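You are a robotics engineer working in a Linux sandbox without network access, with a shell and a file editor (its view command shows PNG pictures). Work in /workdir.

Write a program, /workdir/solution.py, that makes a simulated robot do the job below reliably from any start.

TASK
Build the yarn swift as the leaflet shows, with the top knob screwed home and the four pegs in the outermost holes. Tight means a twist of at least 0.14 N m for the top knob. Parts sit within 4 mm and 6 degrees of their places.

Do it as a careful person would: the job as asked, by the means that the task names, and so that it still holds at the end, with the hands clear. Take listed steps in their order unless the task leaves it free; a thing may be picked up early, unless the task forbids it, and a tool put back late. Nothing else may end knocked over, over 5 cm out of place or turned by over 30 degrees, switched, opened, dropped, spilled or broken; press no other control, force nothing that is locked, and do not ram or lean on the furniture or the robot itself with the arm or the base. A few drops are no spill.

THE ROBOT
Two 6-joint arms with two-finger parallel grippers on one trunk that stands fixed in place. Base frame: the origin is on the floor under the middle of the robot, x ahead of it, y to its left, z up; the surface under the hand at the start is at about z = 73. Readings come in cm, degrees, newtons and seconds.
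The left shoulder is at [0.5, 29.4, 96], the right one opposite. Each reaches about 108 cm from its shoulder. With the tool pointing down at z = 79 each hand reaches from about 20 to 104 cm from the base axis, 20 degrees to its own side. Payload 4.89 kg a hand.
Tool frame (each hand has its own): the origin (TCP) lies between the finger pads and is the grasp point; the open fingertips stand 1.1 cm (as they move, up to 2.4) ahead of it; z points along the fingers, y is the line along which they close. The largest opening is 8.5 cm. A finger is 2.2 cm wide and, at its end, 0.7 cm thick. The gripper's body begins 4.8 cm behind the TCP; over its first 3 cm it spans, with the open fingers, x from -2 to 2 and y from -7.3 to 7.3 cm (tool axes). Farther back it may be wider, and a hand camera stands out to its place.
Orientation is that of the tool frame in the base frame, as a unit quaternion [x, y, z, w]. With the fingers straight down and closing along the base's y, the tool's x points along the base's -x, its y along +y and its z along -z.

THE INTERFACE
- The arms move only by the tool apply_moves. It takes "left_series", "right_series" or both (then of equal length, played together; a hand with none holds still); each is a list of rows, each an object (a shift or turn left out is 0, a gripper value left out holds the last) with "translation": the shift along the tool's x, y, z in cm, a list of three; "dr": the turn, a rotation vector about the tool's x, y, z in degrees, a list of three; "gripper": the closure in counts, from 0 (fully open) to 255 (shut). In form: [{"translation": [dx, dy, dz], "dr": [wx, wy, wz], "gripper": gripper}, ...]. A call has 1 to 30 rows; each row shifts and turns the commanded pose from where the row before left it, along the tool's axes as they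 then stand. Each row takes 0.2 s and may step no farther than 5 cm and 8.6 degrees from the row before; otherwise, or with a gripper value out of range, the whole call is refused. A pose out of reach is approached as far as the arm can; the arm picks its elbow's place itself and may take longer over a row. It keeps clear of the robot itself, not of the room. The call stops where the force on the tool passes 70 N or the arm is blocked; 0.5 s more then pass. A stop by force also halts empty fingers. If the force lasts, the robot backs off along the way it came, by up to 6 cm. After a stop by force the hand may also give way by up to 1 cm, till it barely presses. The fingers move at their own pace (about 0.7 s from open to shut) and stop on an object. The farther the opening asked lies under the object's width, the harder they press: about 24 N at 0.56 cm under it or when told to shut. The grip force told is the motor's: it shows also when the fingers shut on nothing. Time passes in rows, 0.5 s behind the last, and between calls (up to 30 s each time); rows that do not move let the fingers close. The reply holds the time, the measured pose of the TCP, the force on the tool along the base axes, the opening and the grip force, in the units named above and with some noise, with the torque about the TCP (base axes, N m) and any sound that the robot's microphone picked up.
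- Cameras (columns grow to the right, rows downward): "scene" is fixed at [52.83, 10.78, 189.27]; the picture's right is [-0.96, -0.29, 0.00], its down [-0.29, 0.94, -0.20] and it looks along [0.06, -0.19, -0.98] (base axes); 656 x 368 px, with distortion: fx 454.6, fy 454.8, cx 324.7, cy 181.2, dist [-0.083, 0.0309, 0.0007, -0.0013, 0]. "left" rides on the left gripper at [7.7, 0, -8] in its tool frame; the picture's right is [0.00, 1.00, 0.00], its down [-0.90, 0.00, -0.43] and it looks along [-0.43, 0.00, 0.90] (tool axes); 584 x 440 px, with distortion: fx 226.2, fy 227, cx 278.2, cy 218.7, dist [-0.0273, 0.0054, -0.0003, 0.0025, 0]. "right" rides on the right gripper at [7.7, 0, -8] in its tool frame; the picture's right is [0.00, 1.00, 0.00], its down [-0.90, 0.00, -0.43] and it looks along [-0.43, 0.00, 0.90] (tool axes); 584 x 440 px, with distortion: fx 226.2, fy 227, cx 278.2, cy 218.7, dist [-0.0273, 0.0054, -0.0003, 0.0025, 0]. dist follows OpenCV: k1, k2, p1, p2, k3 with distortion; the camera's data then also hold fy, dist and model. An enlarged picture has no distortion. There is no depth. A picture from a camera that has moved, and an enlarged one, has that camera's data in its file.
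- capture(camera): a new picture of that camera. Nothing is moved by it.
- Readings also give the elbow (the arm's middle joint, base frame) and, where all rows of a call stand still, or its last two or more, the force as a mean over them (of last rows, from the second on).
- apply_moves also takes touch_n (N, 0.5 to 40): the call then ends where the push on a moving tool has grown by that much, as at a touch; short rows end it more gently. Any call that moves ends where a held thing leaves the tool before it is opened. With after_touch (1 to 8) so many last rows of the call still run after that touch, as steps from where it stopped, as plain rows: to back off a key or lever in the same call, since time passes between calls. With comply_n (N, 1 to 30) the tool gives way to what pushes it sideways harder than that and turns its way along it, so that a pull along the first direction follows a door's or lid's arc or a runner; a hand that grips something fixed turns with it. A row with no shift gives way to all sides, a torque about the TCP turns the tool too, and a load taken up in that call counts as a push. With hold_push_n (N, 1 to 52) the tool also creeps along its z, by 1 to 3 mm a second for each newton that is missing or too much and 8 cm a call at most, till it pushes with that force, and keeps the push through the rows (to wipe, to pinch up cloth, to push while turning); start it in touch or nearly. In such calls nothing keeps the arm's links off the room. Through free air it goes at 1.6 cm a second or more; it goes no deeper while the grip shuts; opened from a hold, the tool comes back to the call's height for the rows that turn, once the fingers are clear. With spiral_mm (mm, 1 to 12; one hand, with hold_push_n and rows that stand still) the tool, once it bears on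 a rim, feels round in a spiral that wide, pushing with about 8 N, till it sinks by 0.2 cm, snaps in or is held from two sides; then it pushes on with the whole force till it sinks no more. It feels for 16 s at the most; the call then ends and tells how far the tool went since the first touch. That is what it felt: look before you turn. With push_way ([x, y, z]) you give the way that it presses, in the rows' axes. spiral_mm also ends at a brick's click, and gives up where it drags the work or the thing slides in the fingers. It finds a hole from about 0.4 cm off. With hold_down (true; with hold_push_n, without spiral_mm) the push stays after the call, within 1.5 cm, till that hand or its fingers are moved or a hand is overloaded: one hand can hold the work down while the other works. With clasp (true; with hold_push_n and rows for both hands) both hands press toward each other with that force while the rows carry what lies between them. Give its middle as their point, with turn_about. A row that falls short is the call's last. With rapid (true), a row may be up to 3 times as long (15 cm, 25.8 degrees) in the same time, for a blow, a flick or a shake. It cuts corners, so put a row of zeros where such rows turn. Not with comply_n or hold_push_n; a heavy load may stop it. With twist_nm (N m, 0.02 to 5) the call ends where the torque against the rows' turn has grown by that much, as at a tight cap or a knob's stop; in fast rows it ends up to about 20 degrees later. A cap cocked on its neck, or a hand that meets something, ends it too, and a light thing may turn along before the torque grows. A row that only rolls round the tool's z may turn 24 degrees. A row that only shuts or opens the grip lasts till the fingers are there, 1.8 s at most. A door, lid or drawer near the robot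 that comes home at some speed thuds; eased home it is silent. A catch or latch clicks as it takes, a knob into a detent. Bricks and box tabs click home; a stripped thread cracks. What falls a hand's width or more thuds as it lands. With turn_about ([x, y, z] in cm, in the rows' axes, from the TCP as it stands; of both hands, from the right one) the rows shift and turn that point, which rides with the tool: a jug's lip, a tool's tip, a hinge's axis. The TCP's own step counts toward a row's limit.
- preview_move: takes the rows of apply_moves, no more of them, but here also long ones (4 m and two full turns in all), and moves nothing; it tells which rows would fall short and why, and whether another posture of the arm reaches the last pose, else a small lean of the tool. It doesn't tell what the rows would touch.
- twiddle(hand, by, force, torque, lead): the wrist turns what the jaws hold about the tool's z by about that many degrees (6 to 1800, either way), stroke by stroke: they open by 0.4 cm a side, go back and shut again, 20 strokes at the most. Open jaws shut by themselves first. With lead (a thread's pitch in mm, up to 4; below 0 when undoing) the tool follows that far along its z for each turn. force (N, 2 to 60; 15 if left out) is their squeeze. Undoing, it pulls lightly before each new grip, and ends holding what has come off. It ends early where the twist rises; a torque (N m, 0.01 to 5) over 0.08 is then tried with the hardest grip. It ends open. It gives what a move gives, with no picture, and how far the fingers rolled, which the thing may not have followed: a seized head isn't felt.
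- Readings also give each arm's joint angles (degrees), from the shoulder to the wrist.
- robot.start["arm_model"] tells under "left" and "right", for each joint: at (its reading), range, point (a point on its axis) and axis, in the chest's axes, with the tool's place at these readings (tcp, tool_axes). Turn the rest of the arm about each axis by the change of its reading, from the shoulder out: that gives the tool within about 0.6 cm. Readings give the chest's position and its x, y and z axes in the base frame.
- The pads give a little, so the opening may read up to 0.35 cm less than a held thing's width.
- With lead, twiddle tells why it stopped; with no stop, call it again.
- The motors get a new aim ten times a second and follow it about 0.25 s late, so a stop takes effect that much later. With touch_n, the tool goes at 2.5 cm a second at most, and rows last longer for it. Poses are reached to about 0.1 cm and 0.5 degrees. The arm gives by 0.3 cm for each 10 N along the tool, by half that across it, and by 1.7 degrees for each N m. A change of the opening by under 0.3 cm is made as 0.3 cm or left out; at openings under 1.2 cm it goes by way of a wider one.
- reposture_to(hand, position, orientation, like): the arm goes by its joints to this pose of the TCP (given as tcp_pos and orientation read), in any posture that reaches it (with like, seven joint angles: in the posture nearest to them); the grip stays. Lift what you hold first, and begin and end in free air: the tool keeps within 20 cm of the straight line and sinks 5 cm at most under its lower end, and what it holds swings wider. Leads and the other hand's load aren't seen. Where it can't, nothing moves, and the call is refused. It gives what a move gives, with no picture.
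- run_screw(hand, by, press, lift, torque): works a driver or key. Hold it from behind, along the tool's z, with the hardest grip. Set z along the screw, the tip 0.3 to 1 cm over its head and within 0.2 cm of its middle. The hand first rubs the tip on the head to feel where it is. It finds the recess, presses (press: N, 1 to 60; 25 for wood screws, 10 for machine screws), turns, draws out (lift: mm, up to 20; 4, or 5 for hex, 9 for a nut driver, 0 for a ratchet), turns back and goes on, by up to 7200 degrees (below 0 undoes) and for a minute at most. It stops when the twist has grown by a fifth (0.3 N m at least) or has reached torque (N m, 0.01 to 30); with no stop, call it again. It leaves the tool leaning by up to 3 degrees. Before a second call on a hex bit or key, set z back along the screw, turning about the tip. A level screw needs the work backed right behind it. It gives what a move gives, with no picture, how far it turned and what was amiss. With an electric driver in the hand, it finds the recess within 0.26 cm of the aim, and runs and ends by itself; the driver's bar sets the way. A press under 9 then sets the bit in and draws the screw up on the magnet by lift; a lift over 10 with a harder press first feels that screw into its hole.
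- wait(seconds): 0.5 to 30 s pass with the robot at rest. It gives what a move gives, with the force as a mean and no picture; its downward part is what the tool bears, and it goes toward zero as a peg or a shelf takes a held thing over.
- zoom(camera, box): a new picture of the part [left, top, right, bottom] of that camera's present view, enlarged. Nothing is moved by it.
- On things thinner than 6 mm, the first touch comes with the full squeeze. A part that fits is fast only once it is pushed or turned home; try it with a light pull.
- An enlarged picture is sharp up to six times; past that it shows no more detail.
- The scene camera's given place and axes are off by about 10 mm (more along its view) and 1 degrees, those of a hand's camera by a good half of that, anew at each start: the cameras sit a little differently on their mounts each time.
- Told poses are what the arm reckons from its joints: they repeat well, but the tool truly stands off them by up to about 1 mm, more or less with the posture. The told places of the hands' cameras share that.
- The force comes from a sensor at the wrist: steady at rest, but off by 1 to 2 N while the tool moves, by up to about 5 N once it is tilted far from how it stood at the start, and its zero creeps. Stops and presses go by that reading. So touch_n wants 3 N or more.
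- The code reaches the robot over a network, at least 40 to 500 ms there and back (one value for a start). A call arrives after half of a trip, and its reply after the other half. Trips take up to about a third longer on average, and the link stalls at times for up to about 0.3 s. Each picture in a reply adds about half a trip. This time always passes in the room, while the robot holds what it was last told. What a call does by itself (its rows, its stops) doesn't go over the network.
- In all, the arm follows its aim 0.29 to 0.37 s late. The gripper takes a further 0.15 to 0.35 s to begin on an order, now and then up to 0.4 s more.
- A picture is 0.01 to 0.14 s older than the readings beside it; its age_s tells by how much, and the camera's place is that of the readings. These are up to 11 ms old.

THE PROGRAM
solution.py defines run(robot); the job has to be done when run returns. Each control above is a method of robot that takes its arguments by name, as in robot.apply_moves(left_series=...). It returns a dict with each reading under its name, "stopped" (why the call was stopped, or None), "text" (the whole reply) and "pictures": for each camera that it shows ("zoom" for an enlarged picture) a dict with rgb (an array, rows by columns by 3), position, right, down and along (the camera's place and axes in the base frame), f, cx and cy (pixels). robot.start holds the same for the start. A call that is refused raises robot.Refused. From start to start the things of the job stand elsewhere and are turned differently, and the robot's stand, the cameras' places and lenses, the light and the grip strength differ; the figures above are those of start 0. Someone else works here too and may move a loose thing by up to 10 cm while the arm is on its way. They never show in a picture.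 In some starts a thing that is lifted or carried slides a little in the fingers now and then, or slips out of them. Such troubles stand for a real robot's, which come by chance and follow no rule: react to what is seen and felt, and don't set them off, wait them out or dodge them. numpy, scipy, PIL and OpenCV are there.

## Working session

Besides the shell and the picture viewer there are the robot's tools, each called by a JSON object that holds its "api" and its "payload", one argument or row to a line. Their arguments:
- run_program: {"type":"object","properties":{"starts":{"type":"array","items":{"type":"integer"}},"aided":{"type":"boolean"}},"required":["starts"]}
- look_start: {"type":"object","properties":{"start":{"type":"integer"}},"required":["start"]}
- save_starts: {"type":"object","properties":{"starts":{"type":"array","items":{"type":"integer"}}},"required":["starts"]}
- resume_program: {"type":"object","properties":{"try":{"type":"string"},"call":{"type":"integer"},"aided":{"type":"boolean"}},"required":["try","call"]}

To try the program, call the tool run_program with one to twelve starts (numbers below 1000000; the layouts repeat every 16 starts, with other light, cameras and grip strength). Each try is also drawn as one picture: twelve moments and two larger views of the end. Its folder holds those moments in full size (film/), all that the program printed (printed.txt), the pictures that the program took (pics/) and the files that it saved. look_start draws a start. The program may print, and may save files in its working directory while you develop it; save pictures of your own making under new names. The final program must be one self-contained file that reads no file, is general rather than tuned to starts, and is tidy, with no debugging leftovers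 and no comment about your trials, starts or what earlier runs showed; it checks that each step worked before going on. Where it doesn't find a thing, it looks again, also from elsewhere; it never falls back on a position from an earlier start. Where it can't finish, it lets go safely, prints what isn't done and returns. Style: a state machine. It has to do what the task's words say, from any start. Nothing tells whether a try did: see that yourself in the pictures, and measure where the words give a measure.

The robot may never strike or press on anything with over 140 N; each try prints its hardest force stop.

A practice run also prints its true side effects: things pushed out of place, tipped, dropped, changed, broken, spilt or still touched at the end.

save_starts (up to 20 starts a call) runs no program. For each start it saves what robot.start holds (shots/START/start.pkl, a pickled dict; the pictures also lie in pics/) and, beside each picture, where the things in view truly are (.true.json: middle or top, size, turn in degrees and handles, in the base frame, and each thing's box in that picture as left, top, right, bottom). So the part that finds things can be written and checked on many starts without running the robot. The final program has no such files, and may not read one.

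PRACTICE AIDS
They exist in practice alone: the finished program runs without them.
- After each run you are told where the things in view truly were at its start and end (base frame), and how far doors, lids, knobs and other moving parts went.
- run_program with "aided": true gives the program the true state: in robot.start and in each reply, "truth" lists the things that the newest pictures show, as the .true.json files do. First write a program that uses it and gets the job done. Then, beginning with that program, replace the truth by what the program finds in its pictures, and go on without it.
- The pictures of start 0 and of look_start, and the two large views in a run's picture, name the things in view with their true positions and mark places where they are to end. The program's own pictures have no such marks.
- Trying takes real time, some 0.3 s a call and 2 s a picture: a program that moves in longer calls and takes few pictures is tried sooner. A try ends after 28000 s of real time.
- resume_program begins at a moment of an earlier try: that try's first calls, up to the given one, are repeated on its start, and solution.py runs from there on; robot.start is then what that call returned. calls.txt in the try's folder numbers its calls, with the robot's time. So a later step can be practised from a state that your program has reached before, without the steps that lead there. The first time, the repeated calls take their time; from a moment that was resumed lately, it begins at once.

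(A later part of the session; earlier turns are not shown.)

```bash
cd /workdir && cat src/c_vision.py src/d_hand.py
```

```text
# ---------------------------------------------------------------- pictures

GREEN = (-0.19, 0.16)


class View:
    """A picture without distortion, the pose of its camera, and the grippers that show in it."""

    def __init__(self, picture, mount=np.eye(4), blockers=()):
        axes = np.column_stack([picture[name] for name in ("right", "down", "along")])
        self.pose = frame(picture["position"], Rotation.from_matrix(axes).as_matrix()) @ mount
        self.focal = picture["f"]
        self.centre = np.array([picture["cx"], picture["cy"]])
        self.size = np.array(picture["rgb"].shape[1::-1])
        self.blockers = list(blockers)
        self.tones = np.log(cv2.GaussianBlur(picture["rgb"].astype(np.float32), (0, 0), 0.9) + 12)

    def remounted(self, correction):
        view = copy(self)
        view.pose = self.pose @ correction
        return view

    def project(self, points):
        """The pixels and depths of points."""
        local = apply(inv(self.pose), points)
        depth = np.maximum(local[..., 2:], 0.5)
        return self.centre + self.focal * local[..., :2] / depth, depth[..., 0]

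    def shows(self, pixels, margin=4):
        return ((pixels > margin) & (pixels < self.size - 1 - margin)).all(-1)

    def sample(self, image, pixels):
        whole = np.clip(np.rint(pixels), 0, self.size - 1).astype(int)
        return image[whole[..., 1], whole[..., 0]]

    def edge_pixels(self, points, ways):
        """Where points on edges appear, the edges' normals there, and the cm per pixel."""
        pixels, depth = self.project(points)
        along = unit(self.project(points + 0.01 * ways)[0] - pixels)
        return pixels, along[..., ::-1] * [1, -1], depth / self.focal

    def hides(self, points, things):
        """Which points lie behind one of the things or behind a gripper."""
        rays = self.pose[:3, 3] - points
        lengths, ways = norm(rays, axis=1) - 3, unit(rays)
        hidden = np.zeros(len(points), bool)
        for limit, group in ((-0.03, things), (0.1, self.blockers)):
            for shape, pose in group:
                starts, local_ways = apply(inv(pose), points), ways @ pose[:3, :3]
                index = np.flatnonzero(~hidden)
                travel = np.full(len(index), 0.15)
                for _ in range(24):
                    distance = shape.distance(starts[index] + local_ways[index] * travel[:, None])
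                    hidden[index[distance < limit]] = True
                    travel = travel + np.maximum(distance, 0.2)
                    going = (distance >= limit) & (travel < lengths[index])
                    index, travel = index[going], travel[going]
                    if len(index) == 0:
                        break
        return hidden

    @cached_property
    def colours(self):
        """A mask for each colour, judged against the table's green to undo the colour cast."""
        hue = -np.diff(self.tones, axis=2)
        table = hue[(hue[..., 1] - hue[..., 0] > 0.22) & (hue[..., 0] < -0.04) & (hue[..., 1] > 0)]
        red, yellow = np.moveaxis(hue - (np.median(table, 0) if len(table) > 2000 else GREEN), 2, 0)
        paper = (red > 0.1) & (red < 0.3) & (yellow < 0.05)
        light = self.tones.mean(2)
        ink = cv2.morphologyEx(light, cv2.MORPH_BLACKHAT, np.ones((9, 9), np.uint8)) > 0.15
        return {"green": (red < 0.09) & (np.abs(yellow) < 0.11),
                "red": red > 0.44,
                "pale": (red > 0.2) & (red < 0.52) & (yellow > 0.05) & (yellow < 0.4),
                "brass": (red > 0.2) & (red < 0.5) & (yellow > 0.36),
                "paper": paper,
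                "print": (cv2.blur(1.0 * ink, (15, 15)) > 0.05) & (cv2.blur(1.0 * paper, (15, 15)) > 0.3)}

    def has(self, colour, points, unseen=False):
        """Which points appear in that colour; those outside the picture count as unseen says."""
        pixels = self.project(points)[0]
        return np.where(self.shows(pixels), self.sample(self.colours[colour], pixels), unseen)

    @cached_property
    def crisp_edges(self):
        """Per pixel, the doubled direction of a sharp edge; soft shadows count for little."""
        dx, dy = (cv2.Sobel(self.tones, -1, *order, scale=1 / 8) for order in ((1, 0), (0, 1)))
        strength = np.sqrt((dx * dx + dy * dy).sum(2))
        scale = strength ** 2 + (1.5 * cv2.blur(strength, (13, 13))) ** 2 + 0.012 ** 2
        return np.dstack([(dx * dx - dy * dy).sum(2) / scale, 2 * (dx * dy).sum(2) / scale])

    def nearest_edges(self, pixels, normals, reach):
        """The offset along each normal, in pixels, of the likeliest edge, and its clearness."""
        offsets = np.arange(-int(reach) - 7, int(reach) + 8)
        across = pixels[:, None] + normals[:, None] * offsets[:, None]
        along = (normals[:, ::-1] * [1, -1])[:, None]
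        profile = np.mean([cv2.remap(self.tones, (across + k * along).astype(np.float32), None,
                                     cv2.INTER_LINEAR, borderMode=cv2.BORDER_REPLICATE)
                           for k in (-3, -1.5, 0, 1.5, 3)], 0)
        slope = norm(np.gradient(profile, axis=1), axis=2)
        ridge = slope - cv2.blur(slope, (11, 1))
        before, here, after = slope[:, 5:-7], slope[:, 6:-6], slope[:, 7:-5]
        clear = np.maximum(ridge[:, 6:-6] - 0.002, 0) * (here >= before) * (here > after)
        clear /= clear + 0.006
        best = np.argmax(clear * np.exp(-(offsets[6:-6] / reach) ** 2), 1)
        before, here, after, clear = (v[np.arange(len(best)), best] for v in (before, here, after, clear))
        nudge = 0.5 * (before - after) / np.minimum(before - 2 * here + after, -1e-6)
        return offsets[6:-6][best] + np.clip(nudge, -0.5, 0.5), clear


# ---------------------------------------------------------------- fitting shapes to pictures

# How far a guess may be off, along and about the shape's own axes.
FREE = (2.0, 2.0, 2.0, 20.0, 20.0, 20.0)
FLAT = (2.0, 2.0, 0.5, 0.1, 0.1, 20.0)
ROCKING = (2.0, 2.0, 0.05, 1.0, 3.0, 10.0)
PINCHED = (1.0, 0.3, 1.0, 0.5, 10.0, 0.5)
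GOOD = 0.5


@dataclass
class Fit:
    """A shape's pose; marks tells for each view which edge points were sought and how they matched."""
    shape: Shape
    pose: np.ndarray
    mount: np.ndarray = field(default_factory=frame)
    marks: list = field(default_factory=list)

    @property
    def quality(self):
        return agreement(match for _, match in self.marks)

    @property
    def likeness(self):
        """The quality, with weight on the edges that tell the shape from things like it."""
        return (self.quality + agreement(match[self.shape.telling(own)] for own, match in self.marks)) / 2


def agreement(matches):
    """The share of edge points that match; few points count for less."""
    matches = np.concatenate([[], *matches])
    return matches.sum() / (len(matches) + 10)


def small_move(step):
    return frame(step[:3], Rotation.from_rotvec(step[3:]).as_matrix())


def visible_edges(shape, pose, view, things):
    edges = shape.fine
    index = np.flatnonzero(edges.facing(apply(inv(pose), view.pose[:3, 3])))
    index = index[view.shows(view.project(apply(pose, edges.point[index]))[0])]
    return index[~view.hides(apply(pose, edges.point[index]), [(shape, pose), *things])]


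def fit(shape, guess, views, things=(), spread=FREE, reach=0.4, calibrate=False):
    """Moves a shape from a guess until its edges lie on those of the views.

    Edges are sought as far as reach at first, and the things may hide some.
    With calibrate, the views' common camera mount is corrected as well.
    """
    middle = shift(z=shape.height / 2)
    stiffness = 1 / np.square([*spread[:3], *np.radians(spread[3:]),
                               *[1.0 if calibrate else 1e-5] * 3, *[0.02 if calibrate else 1e-6] * 3])
    result, total = Fit(shape, guess), np.zeros(12)
    for round_, shrink in enumerate((1, 1, 0.7, 0.5, 0.35, 0.25, 0.15, 0.1, 0.0, 0.0)):
        if round_ % 3 == 0:
            indices = [visible_edges(shape, result.pose, view, things) for view in views]
        matrix, target = np.diag(stiffness), -stiffness * total
        result.marks = []
        for view, index in zip(views, indices):
            if len(index) == 0:
                continue
            own = shape.fine.point[index]
            points = apply(result.pose, own)
            pixels, normals, size = view.edge_pixels(points, shape.fine.way[index] @ result.pose[:3, :3].T)
            span = max(reach * shrink / np.median(size), 0.05 / np.median(size), 2.5)
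            offset, clear = view.nearest_edges(pixels, normals, span)
            local = apply(inv(view.pose), points)
            slope = np.column_stack([normals, -(normals * local[:, :2]).sum(1) / local[:, 2]])
            own_slope = slope @ view.pose[:3, :3].T @ result.pose[:3, :3]
            jacobian = np.hstack([own_slope, np.cross(own - middle[:3, 3], own_slope),
                                  -slope, -np.cross(local, slope)])
            weight = clear / (1 + (2.5 * offset / span) ** 2) / (0.03 + size) ** 2
            weight *= min(1, 80 / len(index))
            matrix += jacobian.T @ (weight[:, None] * jacobian)
            target += jacobian.T @ (weight * offset * size)
            result.marks.append((own, clear * np.exp(-0.5 * (offset / (0.7 + 0.02 / size)) ** 2)))
        step = np.linalg.solve(matrix, target)
        total += step
        result.pose = result.pose @ middle @ small_move(step[:6]) @ inv(middle)
        if calibrate:
            result.mount = result.mount @ small_move(step[6:])
            views = [view.remounted(small_move(step[6:])) for view in views]
    return result


def best_fit(fits):
    return max(fits, key=lambda result: result.likeness, default=Fit(None, None))


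# ---------------------------------------------------------------- finding shapes in pictures

SURFACES = [TABLE, TABLE + 0.8, TABLE + 1.6]
SWIFT_TOPS = [TABLE + 2.2, TABLE + 6.6]


def edge_scores(shape, poses, view, blur):
    """For each pose, how well the view's edges, blurred by so many cm, follow the shape's."""
    edges = shape.coarse
    sigma = max(1.0, blur * view.focal / np.median(view.project(poses[:, :3, 3])[1]))
    evidence = cv2.GaussianBlur(view.crisp_edges, (0, 0), min(sigma, 30)) * sigma
    scores = []
    for chunk in np.array_split(poses, len(poses) // 1500 + 1):
        eyes = np.einsum("nji,nj->ni", chunk[:, :3, :3], view.pose[:3, 3] - chunk[:, :3, 3])
        owner, index = np.nonzero(edges.facing(eyes))
        axes = chunk[owner, :3, :3]
        points = np.einsum("nij,nj->ni", axes, edges.point[index]) + chunk[owner, :3, 3]
        pixels, normals, _ = view.edge_pixels(points, np.einsum("nij,nj->ni", axes, edges.way[index]))
        (nx, ny), (a, b) = normals.T, view.sample(evidence, pixels).T
        value = np.minimum(a * (nx * nx - ny * ny) + b * 2 * nx * ny, 0.8) * view.shows(pixels)
        scores.append(np.bincount(owner, value, len(chunk)) / (np.bincount(owner, None, len(chunk)) + 1))
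    return np.concatenate(scores)


def likeliest(shape, poses, views, blur):
    return poses[np.argmax(sum(edge_scores(shape, poses, view, blur) for view in views))]


def tipped(shape, angle, height):
    return shift(z=height) @ turn("y", angle) @ shift(z=-shape.height / 2)


def lying(shape):
    """The pose of a turned part on its side."""
    return tipped(shape, 88, 0.85) if shape is PEG else tipped(shape, 76 if shape is KNOB else 90, shape.radius)


def stances(shape, upset):
    """The ways in which a shape may rest on a surface; with upset, those after a fall as well."""
    def around(count, angle=360):
        return turn("z", np.linspace(0, angle, count, endpoint=False))

    ways = [around(60, 180) if isinstance(shape, Bar) else around(1)]
    if upset and isinstance(shape, Bar):
        ways += [around(120) @ shift(z=rise) @ turn("y", np.degrees(rise / shape.radius)) for rise in (1.2, 2.4)]
    elif upset and shape is PEG:
        ways += [around(60) @ lying(shape), around(60) @ tipped(shape, 78, 1.8),
                 around(60) @ tipped(shape, 102, 2.0)]
    elif upset:
        ways += [around(8) @ tipped(shape, 22, shape.height / 2 + 0.3), around(16) @ lying(shape)]
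    if upset and shape is KNOB:
        ways += [around(1) @ tipped(shape, 180, shape.height / 2)]
    return np.vstack(ways)


def spots_around(centre, radius, step, heights=SURFACES):
    offsets = np.arange(-radius, radius + 1e-6, step)
    return lattice(centre[0] + offsets, centre[1] + offsets, heights)


def likely_poses(shape, views, spots, count, upset=False, apart=True):
    """The poses over the spots that suit the views' colours and edges best, the best first.

    They differ in place or, if they need not lie apart, in stance.
    """
    def coloured(probes):
        """Which sets of probes show in the shape's colour; of three views, one may be blocked."""
        votes = sum(view.has(shape.colour, probes, True).mean(1) > 0.6 for view in views)
        seen = sum(view.has(shape.colour, probes).mean(1) for view in views)
        return (votes >= min(len(views), 2)) & (seen > 0.6 * max(len(views) - 1, 1))

    poses = np.vstack([frame(spots[coloured(spots[:, None] + apply(way, shape.probes))]) @ way
                       for way in stances(shape, upset)])
    if len(poses) == 0:
        return []
    scores = sum(edge_scores(shape, poses, view, shape.blur) for view in views)
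    middles, axes = apply(poses, shape.height / 2 * UP), poses[:, :3, 2]
    best = []
    while len(best) < count and scores.max() > 0:
        index = np.argmax(scores)
        best.append(poses[index])
        near = norm(middles - middles[index], axis=1) < min(shape.radius, 3.0) + 0.7
        scores[near & (apart | (axes @ axes[index] > 0.95))] = 0
    return best


def home_in(shape, guess, views, things=(), reach=0.6):
    """Fits a shape from a rough guess; a long one may lie farther along, and a peg end for end."""
    pose = fit(shape, guess, views, things, reach=reach).pose
    slides = np.arange(-6, 6, 0.15)
    if isinstance(shape, Bar):
        rows = [pose @ frame(np.outer(slides, (1, 0, 0)))]
    elif shape is PEG and lean(pose) > 20:
        rows = [end @ frame(np.outer(slides, UP)) for end in (pose, pose @ tipped(PEG, 180, PEG.height / 2))]
    else:
        rows = [pose[None]]
    return best_fit(fit(shape, likeliest(shape, row, views, 0.12), views, things, reach=reach / 2) for row in rows)


def find_leaflet(views, spots):
    """The pose of the printed sheet that stands on one of the spots and faces the robot."""
    places, yaws = lattice(np.arange(len(spots)), np.arange(-60, 61, 4)).T
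    spots = spots[places.astype(int)]
    poses = level(spots, bearing(spots) - 90 + yaws)
    tests = (("paper", LEAFLET.margin), ("green", LEAFLET.surround), ("print", LEAFLET.print))
    scores = np.array([np.prod([view.has(colour, apply(poses, points)).mean(1)
                                for colour, points in tests], 0) for view in views])
    best = np.argmax((scores ** 2).sum(0))
    if scores[:, best].max() < 0.2:
        raise Setback("the leaflet is not to be seen")
    view = views[np.argmax(scores[:, best])]
    return levelled(fit(LEAFLET, poses[best], [view], spread=(4, 4, 1, 1, 1, 10), reach=3).pose)
# ---------------------------------------------------------------- the robot

CAMERA = frame((7.7, 0, -8), np.array([[0, 1, 0], [-0.9022, 0, -0.4313], [-0.4313, 0, 0.9022]]).T)
UPPER_LINK, FORE_LINK, WRIST_OFFSET, WRIST_LINK, TOOL_LINK = 42.5, 39.2, 13.39, 10.0, 24.2
TOOL_BALLS = np.array([(0, 0, -1), (0, 0, -7), (0, 0, -15), (8, 0, -10)], float)
BALL_RADII = np.array([4.0, 7.0, 5.0, 3.0] + [6.0] * 14)
FINGER_PLAY = 1.4


class Link:
    """The robot and its latest readings."""

    def __init__(self, robot):
        self.robot, self.readings = robot, robot.start

    def call(self, control, **arguments):
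        try:
            reply = getattr(self.robot, control)(**arguments)
        except self.robot.Refused as refusal:
            raise Setback(f"{control} was refused: {refusal}") from refusal
        if "left_tcp_pos" in reply:
            self.readings = reply
        return reply

    def zoom(self, camera, box=None):
        height, width = self.robot.start["pictures"][camera]["rgb"].shape[:2]
        return self.call("zoom", camera=camera, box=box or [0, 0, width, height])["pictures"]["zoom"]


@dataclass
class Posture:
    """An arm's swing about its base, elbow bend and tool roll, and the balls that cover it."""
    swing: np.ndarray
    bend: np.ndarray
    roll: np.ndarray
    balls: np.ndarray

    def possible(self, margin):
        return (self.bend > 10 + 2 * margin) & (self.bend < 160 - margin) & (np.abs(self.roll) < 175 - margin)


class Hand:
    """One arm with its gripper and camera; hold is the pose of its part in the tool's frame."""

    def __init__(self, link, side):
        self.link, self.side = link, side
        self.inward = 1 if side == "right" else -1
        self.base = np.array(link.readings["chest position"]) + (6, -42 * self.inward, 0)
        self.rest = tool_pose(self.base + (28, -16 * self.inward, 12), 180)
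        self.mount, self.calibrated = frame(), False
        self.part = self.hold = None

    def reading(self, name):
        return np.array(self.link.readings[f"{self.side}_{name}"])

    @property
    def pose(self):
        return frame(self.reading("tcp_pos"), Rotation.from_quat(self.reading("orientation")).as_matrix())

    @property
    def opening(self):
        return round(float(self.reading("grip_width")), 1)

    def span(self, points):
        return norm((points - self.base)[..., :2], axis=-1)

    def posture(self, poses):
        along, across = poses[:, :3, 2], poses[:, :3, 0]
        wrist = poses[:, :3, 3] - TOOL_LINK * along
        aside = np.arcsin(np.minimum(WRIST_OFFSET / self.span(wrist), 1))
        swing = np.radians(bearing(wrist - self.base)) - self.inward * aside
        out = np.column_stack([np.cos(swing), np.sin(swing), 0 * swing])
        offset = self.inward * WRIST_OFFSET * np.cross(UP, out)
        back = unit(np.cross(np.cross(UP, out), along))
        joint = wrist + WRIST_LINK * back
        reach = joint - offset - self.base
        cosine = ((reach ** 2).sum(1) - UPPER_LINK ** 2 - FORE_LINK ** 2) / (2 * UPPER_LINK * FORE_LINK)
        bend = np.arccos(np.clip(cosine, -1, 1))
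        lift = (np.arctan2((reach * out).sum(1), reach[:, 2])
                - np.arctan2(FORE_LINK * np.sin(bend), UPPER_LINK + FORE_LINK * np.cos(bend)))
        elbow = self.base + UPPER_LINK * (np.sin(lift)[:, None] * out + np.cos(lift)[:, None] * UP)
        roll = np.arctan2((np.cross(back, across) * along).sum(1), (back * across).sum(1))
        balls = [apply(poses, TOOL_BALLS), np.stack([wrist, joint, joint - offset / 2], 1),
                 np.linspace(joint - offset, elbow, 6, axis=1),
                 np.linspace(elbow + offset, self.base + offset, 5, axis=1)]
        return Posture(*np.degrees([swing, bend, roll]), np.concatenate(balls, 1))

    def path(self, start, end, step=4.0, detour=0.0):
        """Poses along a line, turning the way round that the last joint allows."""
        ends = self.posture(np.array([start, end]))
        angles = tool_angles(start)
        change = tool_angles(end) - angles
        allowed = np.diff(ends.swing - ends.roll)[0]
        change[0] = allowed + wrap(change[0] - allowed)
        length = gap(start, end) + np.pi * detour
        count = int(np.ceil(max(1, length / step, np.abs(change).sum() / 8)))
        share = np.arange(1, count + 1)[:, None] / count
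        points = start[:3, 3] + share * (end - start)[:3, 3]
        points += detour * np.sin(np.pi * share) * unit(self.rest[:3, 3] - points) * [1, 1, 0]
        return tool_pose(points, *(angles + share * change).T)

    def rows(self, path):
        steps = inv(np.array([self.pose, *path[:-1]])) @ path
        return [{"translation": step[:3, 3].tolist(),
                 "dr": Rotation.from_matrix(step[:3, :3]).as_rotvec(degrees=True).tolist()}
                for step in steps]

    def play(self, rows, **options):
        """Runs rows and tells whether a touch ended them; any other stop is a setback."""
        for first in range(0, len(rows), 30):
            series = {f"{self.side}_series": rows[first:first + 30]}
            stopped = self.link.call("apply_moves", **series, **options)["stopped"]
            self.track_part()
            if stopped and not options:
                raise Setback(f"the {self.side} hand was {stopped}")
            if stopped:
                return True
        return False

    def track_part(self):
        """Keeps the held part's pose up to date and notices when it has left the fingers."""
        part = self.part
        if part is None:
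            return
        part.pose = self.pose @ self.hold
        if self.opening < part.shape.slim - 0.6:
            self.release()
            part.lose()
            raise Slip(f"the {part.name} slipped out of the fingers")

    def follow(self, path):
        self.play(self.rows(path) + [{}] * 2)

    def move(self, target, step=2.0):
        self.follow(self.path(self.pose, target, step))

    def settle(self, target):
        """Goes to a pose close by and takes up what is left of the error."""
        self.move(target, 1.0)
        for _ in range(3):
            if gap(self.pose, target) > 0.035:
                self.move(target)

    def feel(self, target, step=0.5, force=5.0):
        """Goes slowly toward a pose and tells whether a touch came first."""
        return self.play(self.rows(self.path(self.pose, target, step)), touch_n=force)

    def rise(self, height, step=2.0):
        self.move(shift(z=height) @ self.pose, step)

    def grip(self, opening):
        self.play([{"gripper": int(np.clip((8.53 - opening) / 0.0335, 0, 255))}, {}, {}])

    def release(self):
        part, self.part = self.part, None
        self.grip(part.shape.width + FINGER_PLAY)

    def solids(self):
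        return [(shape, self.pose) for shape in gripper(self.opening)]

    def box_around(self, point, half):
        """The part of the camera's picture that reaches half cm above and below a point."""
        lens = self.link.robot.start["pictures"][self.side]
        size = np.array(lens["rgb"].shape[1::-1])
        local = apply(inv(self.pose @ CAMERA @ self.mount), point)
        scale = lens["f"] / max(local[2], 1.0)
        extent = size * np.clip(2 * half * scale / size[1], 1 / 6, 1)
        corner = np.clip((lens["cx"], lens["cy"]) + scale * local[:2] - extent / 2, 0, size - extent)
        return [int(value) for value in (*corner, *(corner + extent))]
```

```bash
cd /workdir && cat src/e_plan.py
```

```text
# ---------------------------------------------------------------- the parts and the room

AIR = TABLE + 14.5
CELLS = lattice(np.arange(0, 170), np.arange(-110, 160), [TABLE]).reshape(170, 270, 3)


@dataclass(eq=False)
class Part:
    """A part of the kit. It first meets its base entry cm above its seat there."""
    name: str
    shape: Shape
    base: "Part" = None
    seat: np.ndarray = None
    entry: float = 0.0
    pose: np.ndarray = None
    last_pose: np.ndarray = None
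    placed: bool = False
    fast: bool = False

    @property
    def middle(self):
        return apply(self.pose, self.shape.height / 2 * UP)

    def lose(self):
        self.pose, self.last_pose, self.placed = None, self.pose, False

    def goal(self):
        """Its upright pose below the point where it enters the base as that stands now."""
        return levelled(self.base.pose @ self.seat @ shift(z=self.entry)) @ shift(z=-self.entry)

    def level_goal(self):
        """Its pose when the base, which may rock on the axle, lies level."""
        return levelled(self.base.pose) @ self.seat


def kit():
    """The parts in the order of the leaflet; the pegs of one arm follow each other."""
    foot = Part("foot", FOOT)

    def on_axle(name, shape, height, yaw=0):
        return Part(name, shape, foot, level(height * UP, yaw), AXLE_TOP - height)

    lower = on_axle("lower arm", LOWER_ARM, 4.8, 45)
    upper = Part("upper arm", UPPER_ARM, lower, turn("z", 90), lower.entry)
    pegs = [Part(f"peg in the {arm.name}", PEG, arm, shift(x, 0, arm.shape.height - TENON), TENON)
            for arm in (lower, upper) for x in (PEG_CIRCLE, -PEG_CIRCLE)]
    return [foot, on_axle("cross foot", CROSS, 0, 90), on_axle("spacer", SPACER, 2.2),
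            on_axle("washer", WASHER, 4.4), lower, upper, on_axle("knob", KNOB, 6.6), *pegs]


def spins(shape):
    """The turns about its axis that leave a shape as it was."""
    return turn("z", np.arange(0, 360, 180 if isinstance(shape, Bar) else 15))


def spokes(poses, radii, yaw):
    """For each pose, points at the radii along four spokes that begin at yaw."""
    return apply(poses, np.vstack(apply(turn("z", yaw + np.arange(0, 360, 90)), np.outer(radii, (1, 0, 0)))))


def spun_like(shape, pose, other):
    """A pose, spun as far as its shape allows to match another."""
    angle = heading(inv(pose) @ other @ turn("z", 90)) - 90
    return pose @ turn("z", 180 * round(angle / 180) if isinstance(shape, Bar) else angle)


def squared(shape, hold):
    """A hold as the flat pads leave it: the part in their middle, with its y along theirs."""
    y = np.array([0.0, np.sign(hold[1, 1]) if isinstance(shape, Bar) else -1.0, 0.0])
    z = unit(hold[:3, 2] * [1, 0, 1])
    waist = apply(hold, shape.waist * UP) * [1, 0, 1]
    return frame(waist, np.column_stack([np.cross(y, z), y, z])) @ shift(z=-shape.waist)


def slant(tools):
    return 180 - lean(tools)


def grasps(shape, pose, offsets):
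    """Tool poses that take a part, each with its pitch to the part and a cost for a poor hold.

    A bar is taken at one of the offsets from its middle, best with that under the camera.
    """
    if isinstance(shape, Bar):
        x, z, yaw, pitch = lattice(np.outer(offsets, (-1, 1)).ravel(), [shape.waist],
                                   (0, 180), np.arange(-40, 41, 10)).T
        costs = 0.5 * ((x < 0) != (yaw == 0)) + 0.5 * (np.abs(x) - min(offsets))
    else:
        pose = spun_like(shape, pose, level((0, 0, 0), bearing(pose[:3, 2]) if lean(pose) > 5 else 0))
        x, z, yaw, pitch = lattice([0], shape.waists, np.arange(0, 360, 15), np.arange(-140, 141, 10)).T
        costs = 3.0 * (shape is PEG) * (pitch > 10)
        costs += np.where(z == shape.waist, 0, np.where(np.abs(pitch) < 40, np.inf, 0.7))
    tip = fingertip(shape.width)
    contacts = pose @ tool_pose(np.column_stack([x, 0 * x, z]), yaw, pitch)
    tools = contacts @ shift(z=shape.depth - tip)
    floor = lowest(shape, pose) + 0.2
    if shape is WASHER:
        floor -= 0.75 if floor > TABLE + 1.5 else 0.3
    tools[:, 2, 3] += np.maximum(floor - lowest(gripper(shape.width)[0], tools), 0)
    x, y, z = (inv(tools) @ contacts)[:, :3, 3].T
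    fine = (np.abs(x) < 0.9) & (np.abs(y) < 0.3) & (z < tip - 0.25) & (slant(tools) < 56) & (costs < np.inf)
    return tools[fine], pitch[fine], (costs + (pitch / 50) ** 2)[fine]


def cheapest(bounds, cost):
    """The index and value of the least cost(index), which is never under bounds[index]."""
    best, least = None, np.inf
    for index in np.argsort(bounds):
        if bounds[index] >= least:
            break
        value = cost(index)
        if value < least:
            best, least = index, value
    return best, least


@dataclass
class Grasp:
    part: Part
    hand: Hand = None
    tool: np.ndarray = None
    opening: float = 0.0
    cost: float = np.inf


class Room:
    """What stands where, and the ways that the hands can take between it."""

    def __init__(self, robot):
        self.link = Link(robot)
        self.hands = [Hand(self.link, side) for side in ("left", "right")]
        self.parts = kit()
        self.foot = self.parts[0]
        self.fixtures = []
        self.table = self.area = self.bare = None

    def other(self, hand):
        return self.hands[hand is self.hands[0]]

    def things(self, *without):
        return self.fixtures + [(part.shape, part.pose) for part in self.parts
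                                if part.pose is not None and part not in without
                                and not (part.placed and self.foot.pose is None)]

    def missing(self, shape=None):
        return [part for part in self.parts if part.pose is None and shape in (None, part.shape)]

    def loose(self):
        return [part for part in self.parts[1:] if part.pose is not None and not part.placed]

    def riders(self, part):
        """The placed parts that go along with the foot or, turning on the axle, with an arm."""
        if part is self.foot:
            return [each for each in self.parts[1:] if each.placed]
        if part.placed and part.shape in ARMS:
            return [each for each in self.parts
                    if each.placed and each is not part and each.shape in (*ARMS, PEG)]
        return []

    def put(self, part, pose):
        """Notes where a part is, and with it its riders."""
        before = part.last_pose if part.pose is None else part.pose
        if self.riders(part):
            pose = spun_like(part.shape, pose, before)
            change = levelled(pose) @ inv(levelled(before))
            change[2, 3] = 0
            for rider in self.riders(part):
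                rider.pose = change @ rider.pose
        part.pose = pose

    def slack(self, hand, tools, opening, things, other_tool):
        """For each pose, the room to spare around the gripper and the arm."""
        fingers, body = gripper(opening)
        balls = hand.posture(tools).balls
        others = self.other(hand).posture(other_tool[None]).balls[0]
        between = norm(balls[:, :, None] - others, axis=-1) - BALL_RADII[:, None] - BALL_RADII
        links = [(shape.distance(apply(inv(pose), balls[:, 4:])) - shape.berth).min(1) - 7
                 for shape, pose in things]
        return np.min([separation(fingers, tools, things) - 0.1, separation(body, tools, things) - 0.2,
                       lowest(body, tools) - TABLE - 1.7, balls[:, 4:, 2].min(1) - TABLE - 10,
                       between.min((1, 2)) - 1.5, *links], 0)

    def strain(self, hand, tools):
        """How awkward each pose is for the arm; endless where it can't be taken."""
        posture = hand.posture(tools)
        cost = ((slant(tools) / 30) ** 2 + (np.maximum(48 - posture.bend, 0) / 15) ** 2
                + (np.maximum(np.abs(posture.roll) - 130, 0) / 30) ** 2)
        return np.where(posture.possible(6) & (slant(tools) < 72), cost, np.inf)

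    def crowding(self, hand, tool, opening, things, other_tool=None, margin=3):
        """A cost for too little room at a pose and on the way straight down to it."""
        tools = frame(np.outer((0, 1.5, 3.5, 6, 9), UP)) @ tool
        other_tool = self.other(hand).rest if other_tool is None else other_tool
        slack = self.slack(hand, tools, opening, things, other_tool).min()
        fine = slack > 0.05 * (margin - 3) and hand.posture(tools).possible(margin).all()
        return 2 * max(1.5 - slack, 0) ** 2 if fine else np.inf

    def placing(self, hand, part, hold, goals):
        """The best tool pose that sets a part so held at one of the goals, and its cost.

        Before the part is in the hand, a margin allows for its sitting a little otherwise.
        """
        tools, things = goals @ inv(hold), self.things(part)
        opening, margin = part.shape.width + FINGER_PLAY, 0 if hand.part else 9
        strains = self.strain(hand, tools)
        if hand.part:
            strains += np.abs(wrap(heading(tools) - heading(hand.pose))) / 600
        else:
            strains[slant(tools) > 62] = np.inf
        index, cost = cheapest(strains, lambda k: strains[k] + self.crowding(
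            hand, shift(z=0.7) @ tools[k], opening, things, margin=margin))
        return None if index is None else tools[index], cost

    def grasp(self, part, goals=None, hands=None, square=False, offsets=(4.4, 6.5, 9.0), other_tool=None, also=()):
        """The best way to take a part and, if there are goals, to bring it to one of them.

        With square, the tool has to point along the part's axis.
        """
        shape, things, best = part.shape, self.things(part) + list(also), Grasp(part)
        tools, pitches, costs = grasps(shape, part.pose, offsets)
        if len(tools) == 0:
            return best
        holds = np.array([squared(shape, hold) for hold in inv(tools) @ part.pose])
        for hand, (play, surcharge) in product(hands or self.hands, ((1.6, 0.0), (0.9, 0.6), (0.5, 3.0))):
            opening = round(shape.width + play, 1)
            own = costs + surcharge + self.strain(hand, tools) + np.where(square & (pitches != 0), np.inf, 0)
            own += np.abs(hand.posture(tools).roll) / 600
            bounds = own.copy()
            if goals is not None:
                ends = (goals @ inv(holds)[:, None]).reshape(-1, 4, 4)
                bounds += self.strain(hand, ends).reshape(len(tools), -1).min(1)

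            def cost(k):
                if separation(gripper(opening)[1], tools[k:k + 1], [(shape, part.pose)])[0] < 0.3:
                    return np.inf
                total = own[k] + self.crowding(hand, tools[k], opening, things, other_tool)
                if goals is not None and total < np.inf:
                    total += self.placing(hand, part, holds[k], goals)[1]
                return total

            index, total = cheapest(np.where(bounds < best.cost, bounds, np.inf), cost)
            if total < best.cost:
                best = Grasp(part, hand, tools[index], opening, total)
        return best

    def carrying_grasp(self, part):
        """The best way to take a part and bring it to its place."""
        return self.grasp(part, part.goal() @ spins(part.shape), square=part.shape is KNOB)

    def allot_pegs(self):
        """Shares the loose pegs out among the free holes so that one hand reaches both with ease."""
        pegs = [part for part in self.loose() if part.shape is PEG]

        def stretch(peg, pose):
            ends = np.array([peg.level_goal()[:3, 3], pose[:3, 3]])
            return max(min(hand.span(ends).max() for hand in self.hands) - 75, 0) ** 2

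        poses = min(permutations([peg.pose for peg in pegs]), key=lambda order: sum(map(stretch, pegs, order)))
        for peg, pose in zip(pegs, poses):
            peg.pose = pose

    def route(self, hand, target, detours=(0, 15, 30)):
        """The lowest clear way to a pose: up, across and down; None if there is none.

        Where the straight way across is barred, it is bent toward the arm's base by a detour.
        """
        start, part, things = hand.pose, hand.part, self.things(hand.part)
        step, other_tool = 2.5 if part else 4.0, self.other(hand).pose
        floor = TABLE + 4.5 if part and not self.missing(PEG) else AIR - 0.3
        best, most = None, -0.2
        if self.slack(hand, target[None], hand.opening, things, other_tool)[0] < most:
            return None
        for detour, height in product(detours, np.arange(min(start[2, 3], target[2, 3]), 122, 2.5)):
            up, over = (shift(z=max(height - pose[2, 3], 0)) @ pose for pose in (start, target))
            across = np.array([up, *hand.path(up, over, step, detour)])
            path = np.vstack([hand.path(start, up, step), across[1:], hand.path(over, target, step)])
            solids = [(shape, across) for shape in gripper(hand.opening)]
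            solids += [(part.shape, across @ hand.hold)] if part else []
            if (min(lowest(*solid).min() for solid in solids) > floor
                    and hand.posture(path).possible(0).all()
                    and (not part or separation(*solids[-1], things).min() > 2.0)):
                slack = self.slack(hand, across, hand.opening, things, other_tool).min()
                if slack > most:
                    best, most = path, slack
                if most > 1.5:
                    break
        return best

    def go(self, hand, target):
        path = self.route(hand, target)
        if path is None:
            raise Setback(f"the {hand.side} hand has no clear way")
        hand.follow(path)

    def park(self, hand):
        if gap(hand.pose, hand.rest) > 3:
            self.go(hand, hand.rest)

    def make_way(self, hand):
        """Parks the other hand unless it is holding something."""
        if not self.other(hand).part:
            self.park(self.other(hand))

    def inside(self, area, points):
        """How far points lie inside an area of the table, which is given as a mask over CELLS."""
        depth = cv2.distanceTransform(area.astype(np.uint8), cv2.DIST_L2, 5)
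        depth -= cv2.distanceTransform((~area).astype(np.uint8), cv2.DIST_L2, 5)
        index = np.clip(np.rint(points - CELLS[0, 0])[..., :2], 0, np.array(area.shape) - 1).astype(int)
        return depth[index[..., 0], index[..., 1]]

    def room_faults(self, feet):
        """For each pose of the foot, by how many cm in all the finished swift would lack room."""
        def lacking(needed, values):
            return np.maximum(needed - values.min(1), 0)

        faults = 2 * lacking(3.5, self.inside(self.bare, spokes(feet, np.arange(2, 12, 3), 0)))
        faults += 0.3 * lacking(1.5, self.inside(self.table, spokes(feet, [PEG_CIRCLE], 45)))
        arms = spokes(feet, np.arange(8, 22, 3), 45)[..., :2]
        later = [(part.shape, part.pose) for part in self.loose() if part.shape in (UPPER_ARM, KNOB, PEG)]
        for shape, pose in later + self.fixtures[:1]:
            outline = KDTree(apply(pose, shape.hull)[:, :2])
            faults += lacking(5 if shape is UPPER_ARM else 8, outline.query(arms)[0])
        return faults

    def reach_faults(self, feet):
        """For each pose of the foot, by how many cm in all the hands would fall short of the work."""
        def beyond(limit, spans):
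            return np.maximum(spans - limit, 0)

        holes = np.array([hand.span(spokes(feet, [PEG_CIRCLE], 45)) for hand in self.hands])
        axle = np.array([hand.span(feet[:, :3, 3]) for hand in self.hands])
        pairs = np.maximum(holes[0], np.roll(holes[1], 2, axis=1))
        faults = beyond(94, np.minimum(pairs[:, :2], pairs[:, 2:])).sum(1)
        for part in self.loose():
            limit = 96 if isinstance(part.shape, Bar) or part.shape is PEG else 85
            fetch = np.array([[hand.span(part.middle)] for hand in self.hands])
            bring = holes.max(2) if part.shape is PEG else axle
            faults += (0.5 * beyond(limit, bring) + beyond(limit + 5, fetch)).min(0)
        return faults

    def best_site(self):
        """The foot's pose if the swift can be built there, else a better one close by."""
        now = levelled(self.foot.pose)
        moves = lattice(*[np.arange(-22, 23, 2)] * 2, np.arange(-25, 26, 5))
        feet = level(now[:3, 3] + moves * [1, 1, 0], heading(now) + moves[:, 2])
        effort = norm(moves * [1, 1, 0.3], axis=1)
        faults = self.room_faults(feet) + self.reach_faults(feet)
        return feet[np.argmin(faults + 1.0 * (effort > 0) + 0.1 * effort)]

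    def resting_places(self, part):
        """Poses on the bare table, the nearest to both arms first, in which a part can be put down."""
        shape = part.shape
        spots = CELLS[::4, ::4][self.bare[::4, ::4]]
        spots = spots[self.inside(self.bare, spots) > 4]
        spans = np.max([hand.span(spots) for hand in self.hands], 0)
        spots = spots[np.argsort(spans + 0.3 * norm(spots - part.middle, axis=1))]
        ways = turn("z", np.arange(0, 360, 30))
        if shape is PEG or (shape is KNOB and lean(part.pose) > 120):
            ways = np.vstack(ways[:, None] @ lying(shape) @ turn("z", (0, 180)))
        places = np.empty((0, 4, 4))
        for spot in spots:
            poses = frame(spot) @ ways
            poses = poses[self.inside(self.bare, apply(poses, shape.hull)).min(1) > 3]
            places = np.vstack([places, poses[separation(shape, poses, self.things(part)) > 4.9]])
            if len(places) > 5 * len(ways):
                break
        if len(places) == 0:
            raise Setback(f"there is no room to put down the {part.name}")
        return places

    def setting_down(self, hand):
        """A tool pose that puts the held part down, if possible where it can be taken to its place."""
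        part, held = hand.part, hand.part.pose

        def handy(pose):
            part.pose = pose
            return part.base is None or self.carrying_grasp(part).hand

        places = self.resting_places(part)
        best = list(islice(filter(handy, places), 12))
        part.pose = held
        collars = [pose @ spin for shape, pose in self.fixtures for spin in spins(PEG)
                   if shape is COLLAR and part.shape is PEG]
        for goals in filter(len, (best, places, collars)):
            tool, _ = self.placing(hand, part, squared(part.shape, hand.hold), np.array(goals))
            if tool is not None:
                return tool
        raise Setback(f"the {part.name} can't be put down as it is held")
```

```bash
cd /workdir && cat src/f_look.py
```

```text
# ---------------------------------------------------------------- looking and handling

SIGHT = unit(np.array([-0.3, 0.0, 0.95]))
KIN = ((FOOT, CROSS), ARMS, (SPACER, KNOB), (WASHER,), (PEG,))


def frame_size(shape):
    """The cm that a picture of a shape has to take in to each side of its middle."""
    return max(shape.radius, shape.height / 2) * 0.9 + 3


class Bench(Room):
    """Finds and measures the parts with the cameras, and takes hold of them."""

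    def __init__(self, robot):
        super().__init__(robot)
        self.overview, self.searches = [], 0
        self.random = np.random.default_rng(0)

    def view(self, hand, point, half):
        picture = self.link.zoom(hand.side, hand.box_around(point, half))
        return View(picture, hand.mount, [solid for each in self.hands for solid in each.solids()])

    def tour(self, hand, point, distance, slants):
        """Brings the camera to look at a point from each slant in turn, from different sides."""
        self.make_way(hand)
        yaws, pitches = lattice(np.arange(0, 360, 15), np.arange(-40, 61, 10)).T
        tools = tool_pose(np.zeros((len(yaws), 3)), yaws, pitches)
        rays = tools[:, :3, :3] @ SIGHT
        tools[:, :3, 3] = point - distance * rays - tools[:, :3, :3] @ CAMERA[:3, 3]
        solids = gripper(hand.opening)
        tools[:, :3, 3] -= rays * (np.maximum(AIR - np.minimum(*[lowest(solid, tools) for solid in solids]), 0)
                                   / -rays[:, 2])[:, None]
        slack = self.slack(hand, tools, hand.opening, self.things(hand.part), self.other(hand).pose)
        costs = self.strain(hand, tools) / 2 + self.random.uniform(0, 0.3, len(tools))
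        costs[slack < 2] = np.inf
        rolls = hand.posture(tools).roll
        for wanted in slants:
            turning = np.abs(rolls - hand.posture(hand.pose[None]).roll) / 150
            total = costs + turning + ((np.degrees(np.arccos(-rays[:, 2])) - wanted) / 10) ** 2
            order = [index for index in np.argsort(total)[:60] if total[index] < np.inf]
            for detours, index in [*product([(0,)], order[:20]), *product([(15, 30)], order)]:
                path = self.route(hand, tools[index], detours)
                if path is not None:
                    break
            else:
                raise Setback(f"the {hand.side} camera can't get a view")
            hand.follow(path)
            apart = np.degrees(np.arccos(np.clip(rays @ rays[index], -1, 1)))
            costs += (np.maximum(36 - apart, 0) / 8) ** 2
            yield

    def look(self, hand, point, halves, distance=26, slants=(32, 32)):
        return [self.view(hand, point, half) for _ in self.tour(hand, point, distance, slants) for half in halves]

    def look_at(self, hand, shape, pose):
        half = frame_size(shape)
        return self.look(hand, apply(pose, shape.height / 2 * UP), [half], max(26, 1.4 * half))

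    def take_overview(self):
        self.overview += [View(self.link.zoom("scene"))]
        self.overview += [View(self.link.zoom(hand.side), hand.mount) for hand in self.hands]

    def map_room(self):
        """Finds the table, the leaflet on it and the wall behind it in the overview.

        table is what is surely table top; area also takes in the corners that things may hide.
        """
        green = np.any([view.has("green", CELLS) for view in self.overview], 0).astype(np.uint8)
        green = cv2.morphologyEx(green, cv2.MORPH_OPEN, np.ones((5, 5), np.uint8))
        count, labels, stats, _ = cv2.connectedComponentsWithStats(cv2.dilate(green, np.ones((15, 15), np.uint8)))
        if count < 2:
            raise Setback("the table is not to be seen")
        cells = cv2.findNonZero(green * (labels == 1 + np.argmax(stats[1:, cv2.CC_STAT_AREA])))
        self.table = cv2.fillConvexPoly(0 * green, cv2.convexHull(cells), 1) > 0
        outline = cv2.minAreaRect(cells)
        self.area = cv2.fillConvexPoly(0 * green, cv2.boxPoints(outline).astype(np.int32), 1) > 0
        leaflet = find_leaflet(self.overview, CELLS[::2, ::2][self.table[::2, ::2]])
        back = heading(leaflet) + 90
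        back += wrap(-outline[2] - back, 90)
        wall = turn("z", back) @ shift(x=apply(turn("z", -back), CELLS[self.table])[:, 0].max())
        self.fixtures = [(LEAFLET, leaflet), (WALL, wall)]

    def map_bare_table(self, hand):
        """Notes where the table is free of everything but the foot."""
        views = self.look(hand, self.foot.middle, [60], 40, (18, 18))
        covered = np.all([view.has("red", CELLS, True) | view.has("pale", CELLS, True) for view in views], 0)
        own = FOOT.distance(apply(inv(self.foot.pose), CELLS + UP)) < 1.5
        self.bare = (self.inside(self.table, CELLS) > 2) & (own | ~covered)
        self.bare &= LEAFLET.distance(apply(inv(self.fixtures[0][1]), CELLS + UP)) > 2

    def patches(self, colour):
        """The middles of patches of a colour in the overview that no known part accounts for."""
        cells = CELLS[self.area] + 1.5 * UP
        shown = [cells[view.has(colour, cells)] for view in self.overview]
        cells = np.unique(np.vstack([points[~view.hides(points, self.fixtures[:1])]
                                     for view, points in zip(self.overview, shown)]), axis=0)
        while True:
            for shape, pose in self.things():
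                cells = cells[shape.distance(apply(inv(pose), cells)) > 3.5]
            if len(cells) < 3:
                return
            groups = KDTree(cells).query_ball_point(cells, 14)
            middle = cells[max(groups, key=len)].mean(0)
            cells = cells[norm(cells - middle, axis=1) > 16]
            yield middle

    def calibrate(self, hand):
        """Learns how the hand's camera truly sits from views of one of the two feet."""
        for spot in sorted(list(self.patches("red"))[:5], key=hand.span):
            views = self.look(hand, spot, [24], 38, [18])
            spots = spots_around(spot, 16, 0.8)
            result = best_fit(home_in(shape, guess, views) for shape in (FOOT, CROSS)
                              for guess in likely_poses(shape, views, spots, 3))
            if result.likeness < 0.45:
                continue
            middle, mount = apply(result.pose, UP), hand.mount
            for _ in self.tour(hand, middle, 27, (25, 30, 30, 5, 40)):
                views.append(self.view(hand, apply(result.pose, UP), 14))
                for reach in (1.2, 0.4):
                    result = best_fit(fit(shape, result.pose, views, reach=reach, calibrate=True)
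                                      for shape in (FOOT, CROSS))
                    hand.mount = hand.mount @ result.mount
                    views = [view.remounted(result.mount) for view in views]
            if result.quality > 0.55:
                hand.calibrated = True
                return
            hand.mount = mount
        raise Setback(f"the {hand.side} camera could not be calibrated")

    def places_to_look(self):
        """Where the missing parts were last, where their colours show, and then the whole table."""
        for part in self.missing():
            if part.pose is None and part.last_pose is not None:
                yield part.last_pose[:3, 3] * [1, 1, 0] + (TABLE + 1.5) * UP
        if any(part.last_pose is not None for part in self.missing()):
            for hand in self.hands:
                self.park(hand)
            self.overview = []
            self.take_overview()
        for colour in ("brass", "red", "pale"):
            for spot in self.patches(colour):
                if not any(part.shape.colour == colour for part in self.missing()):
                    break
                yield spot
        sweep = CELLS[::28, ::28][self.area[::28, ::28]] + 1.5 * UP
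        yield from (spot for spot in sweep if min(hand.span(spot) for hand in self.hands) < 100)

    def search(self):
        """Looks for the missing parts until all are found or no place is left."""
        self.searches += 1
        if self.foot.pose is None and self.riders(self.foot):
            self.find_swift()
        for spot in self.places_to_look() if self.missing() else ():
            hand = min(self.hands, key=lambda each: each.span(spot) - 40 * bool(each.part))
            try:
                views = self.look(hand, spot, [25], 38, (20, 30, 30))
                for upset, shape in product((False, True), (FOOT, CROSS, *ARMS, WASHER, PEG, SPACER, KNOB)):
                    if self.missing(shape) and (not upset or self.may_be_upset(shape)):
                        self.find(hand, shape, spot, views, upset)
            except Setback as setback:
                print(f"While searching: {setback}.")
            if not self.missing():
                return

    def may_be_upset(self, shape):
        """Small parts may lie anyhow from the start; long ones only once they have been disturbed."""
        return shape.extent < 5 or self.searches > 1

    def vacant(self, points):
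        return np.all([shape.distance(apply(inv(pose), points)) > 0.4 for shape, pose in self.things()], 0)

    def plausible(self, shape, pose):
        """Whether a missing part could rest so: in a free place, on the table or on something."""
        height = lowest(shape, pose) - TABLE
        return (self.missing(shape) and self.vacant(apply(pose, shape.height / 2 * UP)) and height > -0.6
                and (height < 2.2 or separation(shape, pose[None], self.things())[0] < 0.5))

    def find(self, hand, shape, spot, views, upset):
        """Takes a close look at whatever resembles a shape in views of the table around a spot."""
        spots = spots_around(spot, 24, 1.6 * shape.blur, SURFACES + (SWIFT_TOPS if upset else []))
        spots = spots[self.inside(self.area, spots) > -4]
        spots = spots[self.vacant(spots + max(shape.height / 2, 0.6) * UP)
                      & ((spots[:, 2] <= SURFACES[-1]) | ~self.vacant(spots))]
        guesses = likely_poses(shape, views, spots, len(self.missing(shape)) + 5, upset)
        finds = [home_in(shape, guess, views, self.things()) for guess in guesses]
        for rough in sorted(finds, key=lambda each: -each.likeness):
            if rough.likeness > 0.36 and self.plausible(shape, rough.pose):
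                self.identify(hand, rough)

    def identify(self, hand, rough):
        """Tells from close by which part a find is, and how it lies."""
        views, things = self.look_at(hand, rough.shape, rough.pose), self.things()
        kin = next(kin for kin in KIN if rough.shape in kin)
        fits = [home_in(shape, rough.pose, views, things) for shape in kin]
        if best_fit(fits).quality < 0.68 and rough.shape.extent < 5:
            spots = spots_around(apply(rough.pose, rough.shape.height / 2 * UP), 1.6, 0.4,
                                 [*SURFACES, lowest(rough.shape, rough.pose)])
            fits += [home_in(shape, guess, views, things) for shape in kin
                     for guess in likely_poses(shape, views, spots, 6, upset=True, apart=False)]
        best = best_fit(fits)
        if min(best.quality, best.likeness) > GOOD and self.plausible(best.shape, best.pose):
            self.put(self.missing(best.shape)[0], best.pose)

    def refit(self, part, views, reach=0.5):
        """Measures a part again near where it was; it is lost if the last view doesn't bear that out."""
        shape, things = part.shape, self.things(part)
        guesses, spread = [part.pose], FREE
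        if part is self.foot:
            guesses, spread = [levelled(part.pose)], FLAT
        elif part.placed and shape in ARMS:
            seated = frame((*part.pose[:2, 3], part.level_goal()[2, 3]), part.pose[:3, :3])
            guesses, spread = [seated, levelled(seated)], ROCKING
        result = best_fit(fit(shape, guess, views, things, spread, reach) for guess in guesses)
        if result.quality < 0.6:
            nearer = fit(shape, guesses[-1], views, things, spread, 1.5).pose
            result = best_fit([result, fit(shape, nearer, views, things, spread)])
        if min(result.quality, agreement(match for _, match in result.marks[-1:]) + 0.1) < GOOD - 0.05:
            (self.foot if part.placed and shape is not PEG else part).lose()
            raise Setback(f"the {part.name} is not where it was")
        self.put(part, result.pose)
        return result

    def find_move(self, bars, views, reach):
        """The shift and turn that bring a pair of crossed bars to where the views show them."""
        centre = frame(bars[0].pose[:3, 3])
        shifts = frame(spots_around((0, 0), reach, 0.6, [0]))
        moves = np.vstack([shifts @ centre @ spin @ inv(centre) for spin in turn("z", np.arange(-46, 47, 2))])
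        for bar in bars:
            probes = apply(moves, apply(bar.pose, bar.shape.probes))
            moves = moves[np.mean([view.has("red", probes).mean(1) for view in views], 0) > 0.4]
        if len(moves) == 0:
            self.foot.lose()
            raise Setback("the swift is not to be seen")
        scores = sum(edge_scores(bar.shape, moves @ bar.pose, view, 0.4) for bar in bars for view in views)
        return moves[np.argmax(scores)]

    def find_swift(self):
        """Finds the begun swift again after it has been shifted or its arms have turned."""
        foot, last = self.foot, self.foot.last_pose
        hand = min(self.hands, key=lambda each: each.span(last[:3, 3]) + 30 * bool(each.part))
        self.put(foot, last)
        views = self.look(hand, last[:3, 3] + 4 * UP, [24], 40, (20, 20))
        feet = [foot] + [part for part in self.parts if part.placed and part.shape is CROSS]
        arms = [part for part in self.parts if part.placed and part.shape in ARMS]
        if arms:
            self.put(foot, self.find_move(arms, views, 15) @ foot.pose)
            self.refit(arms[0], views)
            found = arms[0].pose
            self.put(foot, self.find_move(feet, views, 0.6) @ foot.pose)
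            self.put(arms[0], found)
        else:
            self.put(foot, self.find_move(feet, views, 15) @ foot.pose)
        self.refit(foot, views)

    def refit_hold(self, hand, views):
        """Measures how the held part sits in the fingers, where it may have slid or swung."""
        part, tool = hand.part, hand.pose
        shape, things = part.shape, self.things(part)
        guess = tool @ squared(shape, hand.hold)
        result = fit(shape, guess, views, things, PINCHED, 0.5)
        if result.quality < 0.6:
            x, z, swing = lattice(*[np.arange(-2, 2.1, 0.2)] * 2, np.arange(-30, 31, 2)).T
            pivot = shift(z=fingertip(shape.width) - shape.depth)
            poses = tool @ frame(np.column_stack([x, 0 * x, z])) @ pivot @ turn("y", swing) @ inv(tool @ pivot) @ guess
            scores = sum(edge_scores(shape, poses, view, 0.15) for view in views)
            result = best_fit([result] + [fit(shape, poses[index], views, things, PINCHED, 0.4)
                                          for index in np.argsort(-scores)[:40:8]])
        if result.quality < GOOD - 0.1:
            raise Setback(f"the {part.name} can't be made out in the fingers")
        hand.hold, part.pose = inv(tool) @ result.pose, result.pose
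        return result

    def views_of_work(self, hand):
        """A wide and a close picture of the held part where it will meet its base."""
        part = hand.part
        point = part.pose[:3, 3] - 0.8 * UP
        return [self.view(hand, point, 17), self.view(hand, point, 6 if isinstance(part.shape, Bar) else 4.5)]

    def take(self, grasp, views):
        """Closes the hand on a part, with a last look just before; the views show where it lay."""
        hand, part, shape = grasp.hand, grasp.part, grasp.part.shape
        self.make_way(hand)
        hand.grip(grasp.opening)
        hover = shift(z=3.5) @ grasp.tool
        low = min(lowest(solid, hover) for solid in gripper(grasp.opening))
        self.go(hand, shift(z=max(AIR - low, 0)) @ hover)
        if low < AIR and hand.feel(hover, 0.8):
            part.lose()
            raise Setback(f"something is in the way above the {part.name}")
        hand.settle(hover)
        before = part.pose
        self.refit(part, [*views, self.view(hand, part.middle, frame_size(shape))])
        tool = spun_like(shape, part.pose, before) @ inv(before) @ grasp.tool
        if not isinstance(shape, Bar):
            tool = frame(tool[:3, 3], grasp.tool[:3, :3])
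        hand.settle(shift(z=3.5) @ tool)
        if hand.feel(tool):
            if gap(hand.pose, tool) > 0.7:
                raise Setback(f"the fingers met something at the {part.name}")
            hand.rise(0.2)
        else:
            hand.settle(tool)
        hand.grip(0)
        if not shape.slim - 0.5 < hand.opening < shape.width + 0.3:
            hand.grip(grasp.opening)
            raise Setback(f"the fingers missed the {part.name}")
        hand.part, hand.hold = part, squared(shape, inv(hand.pose) @ part.pose)
        hand.track_part()
```

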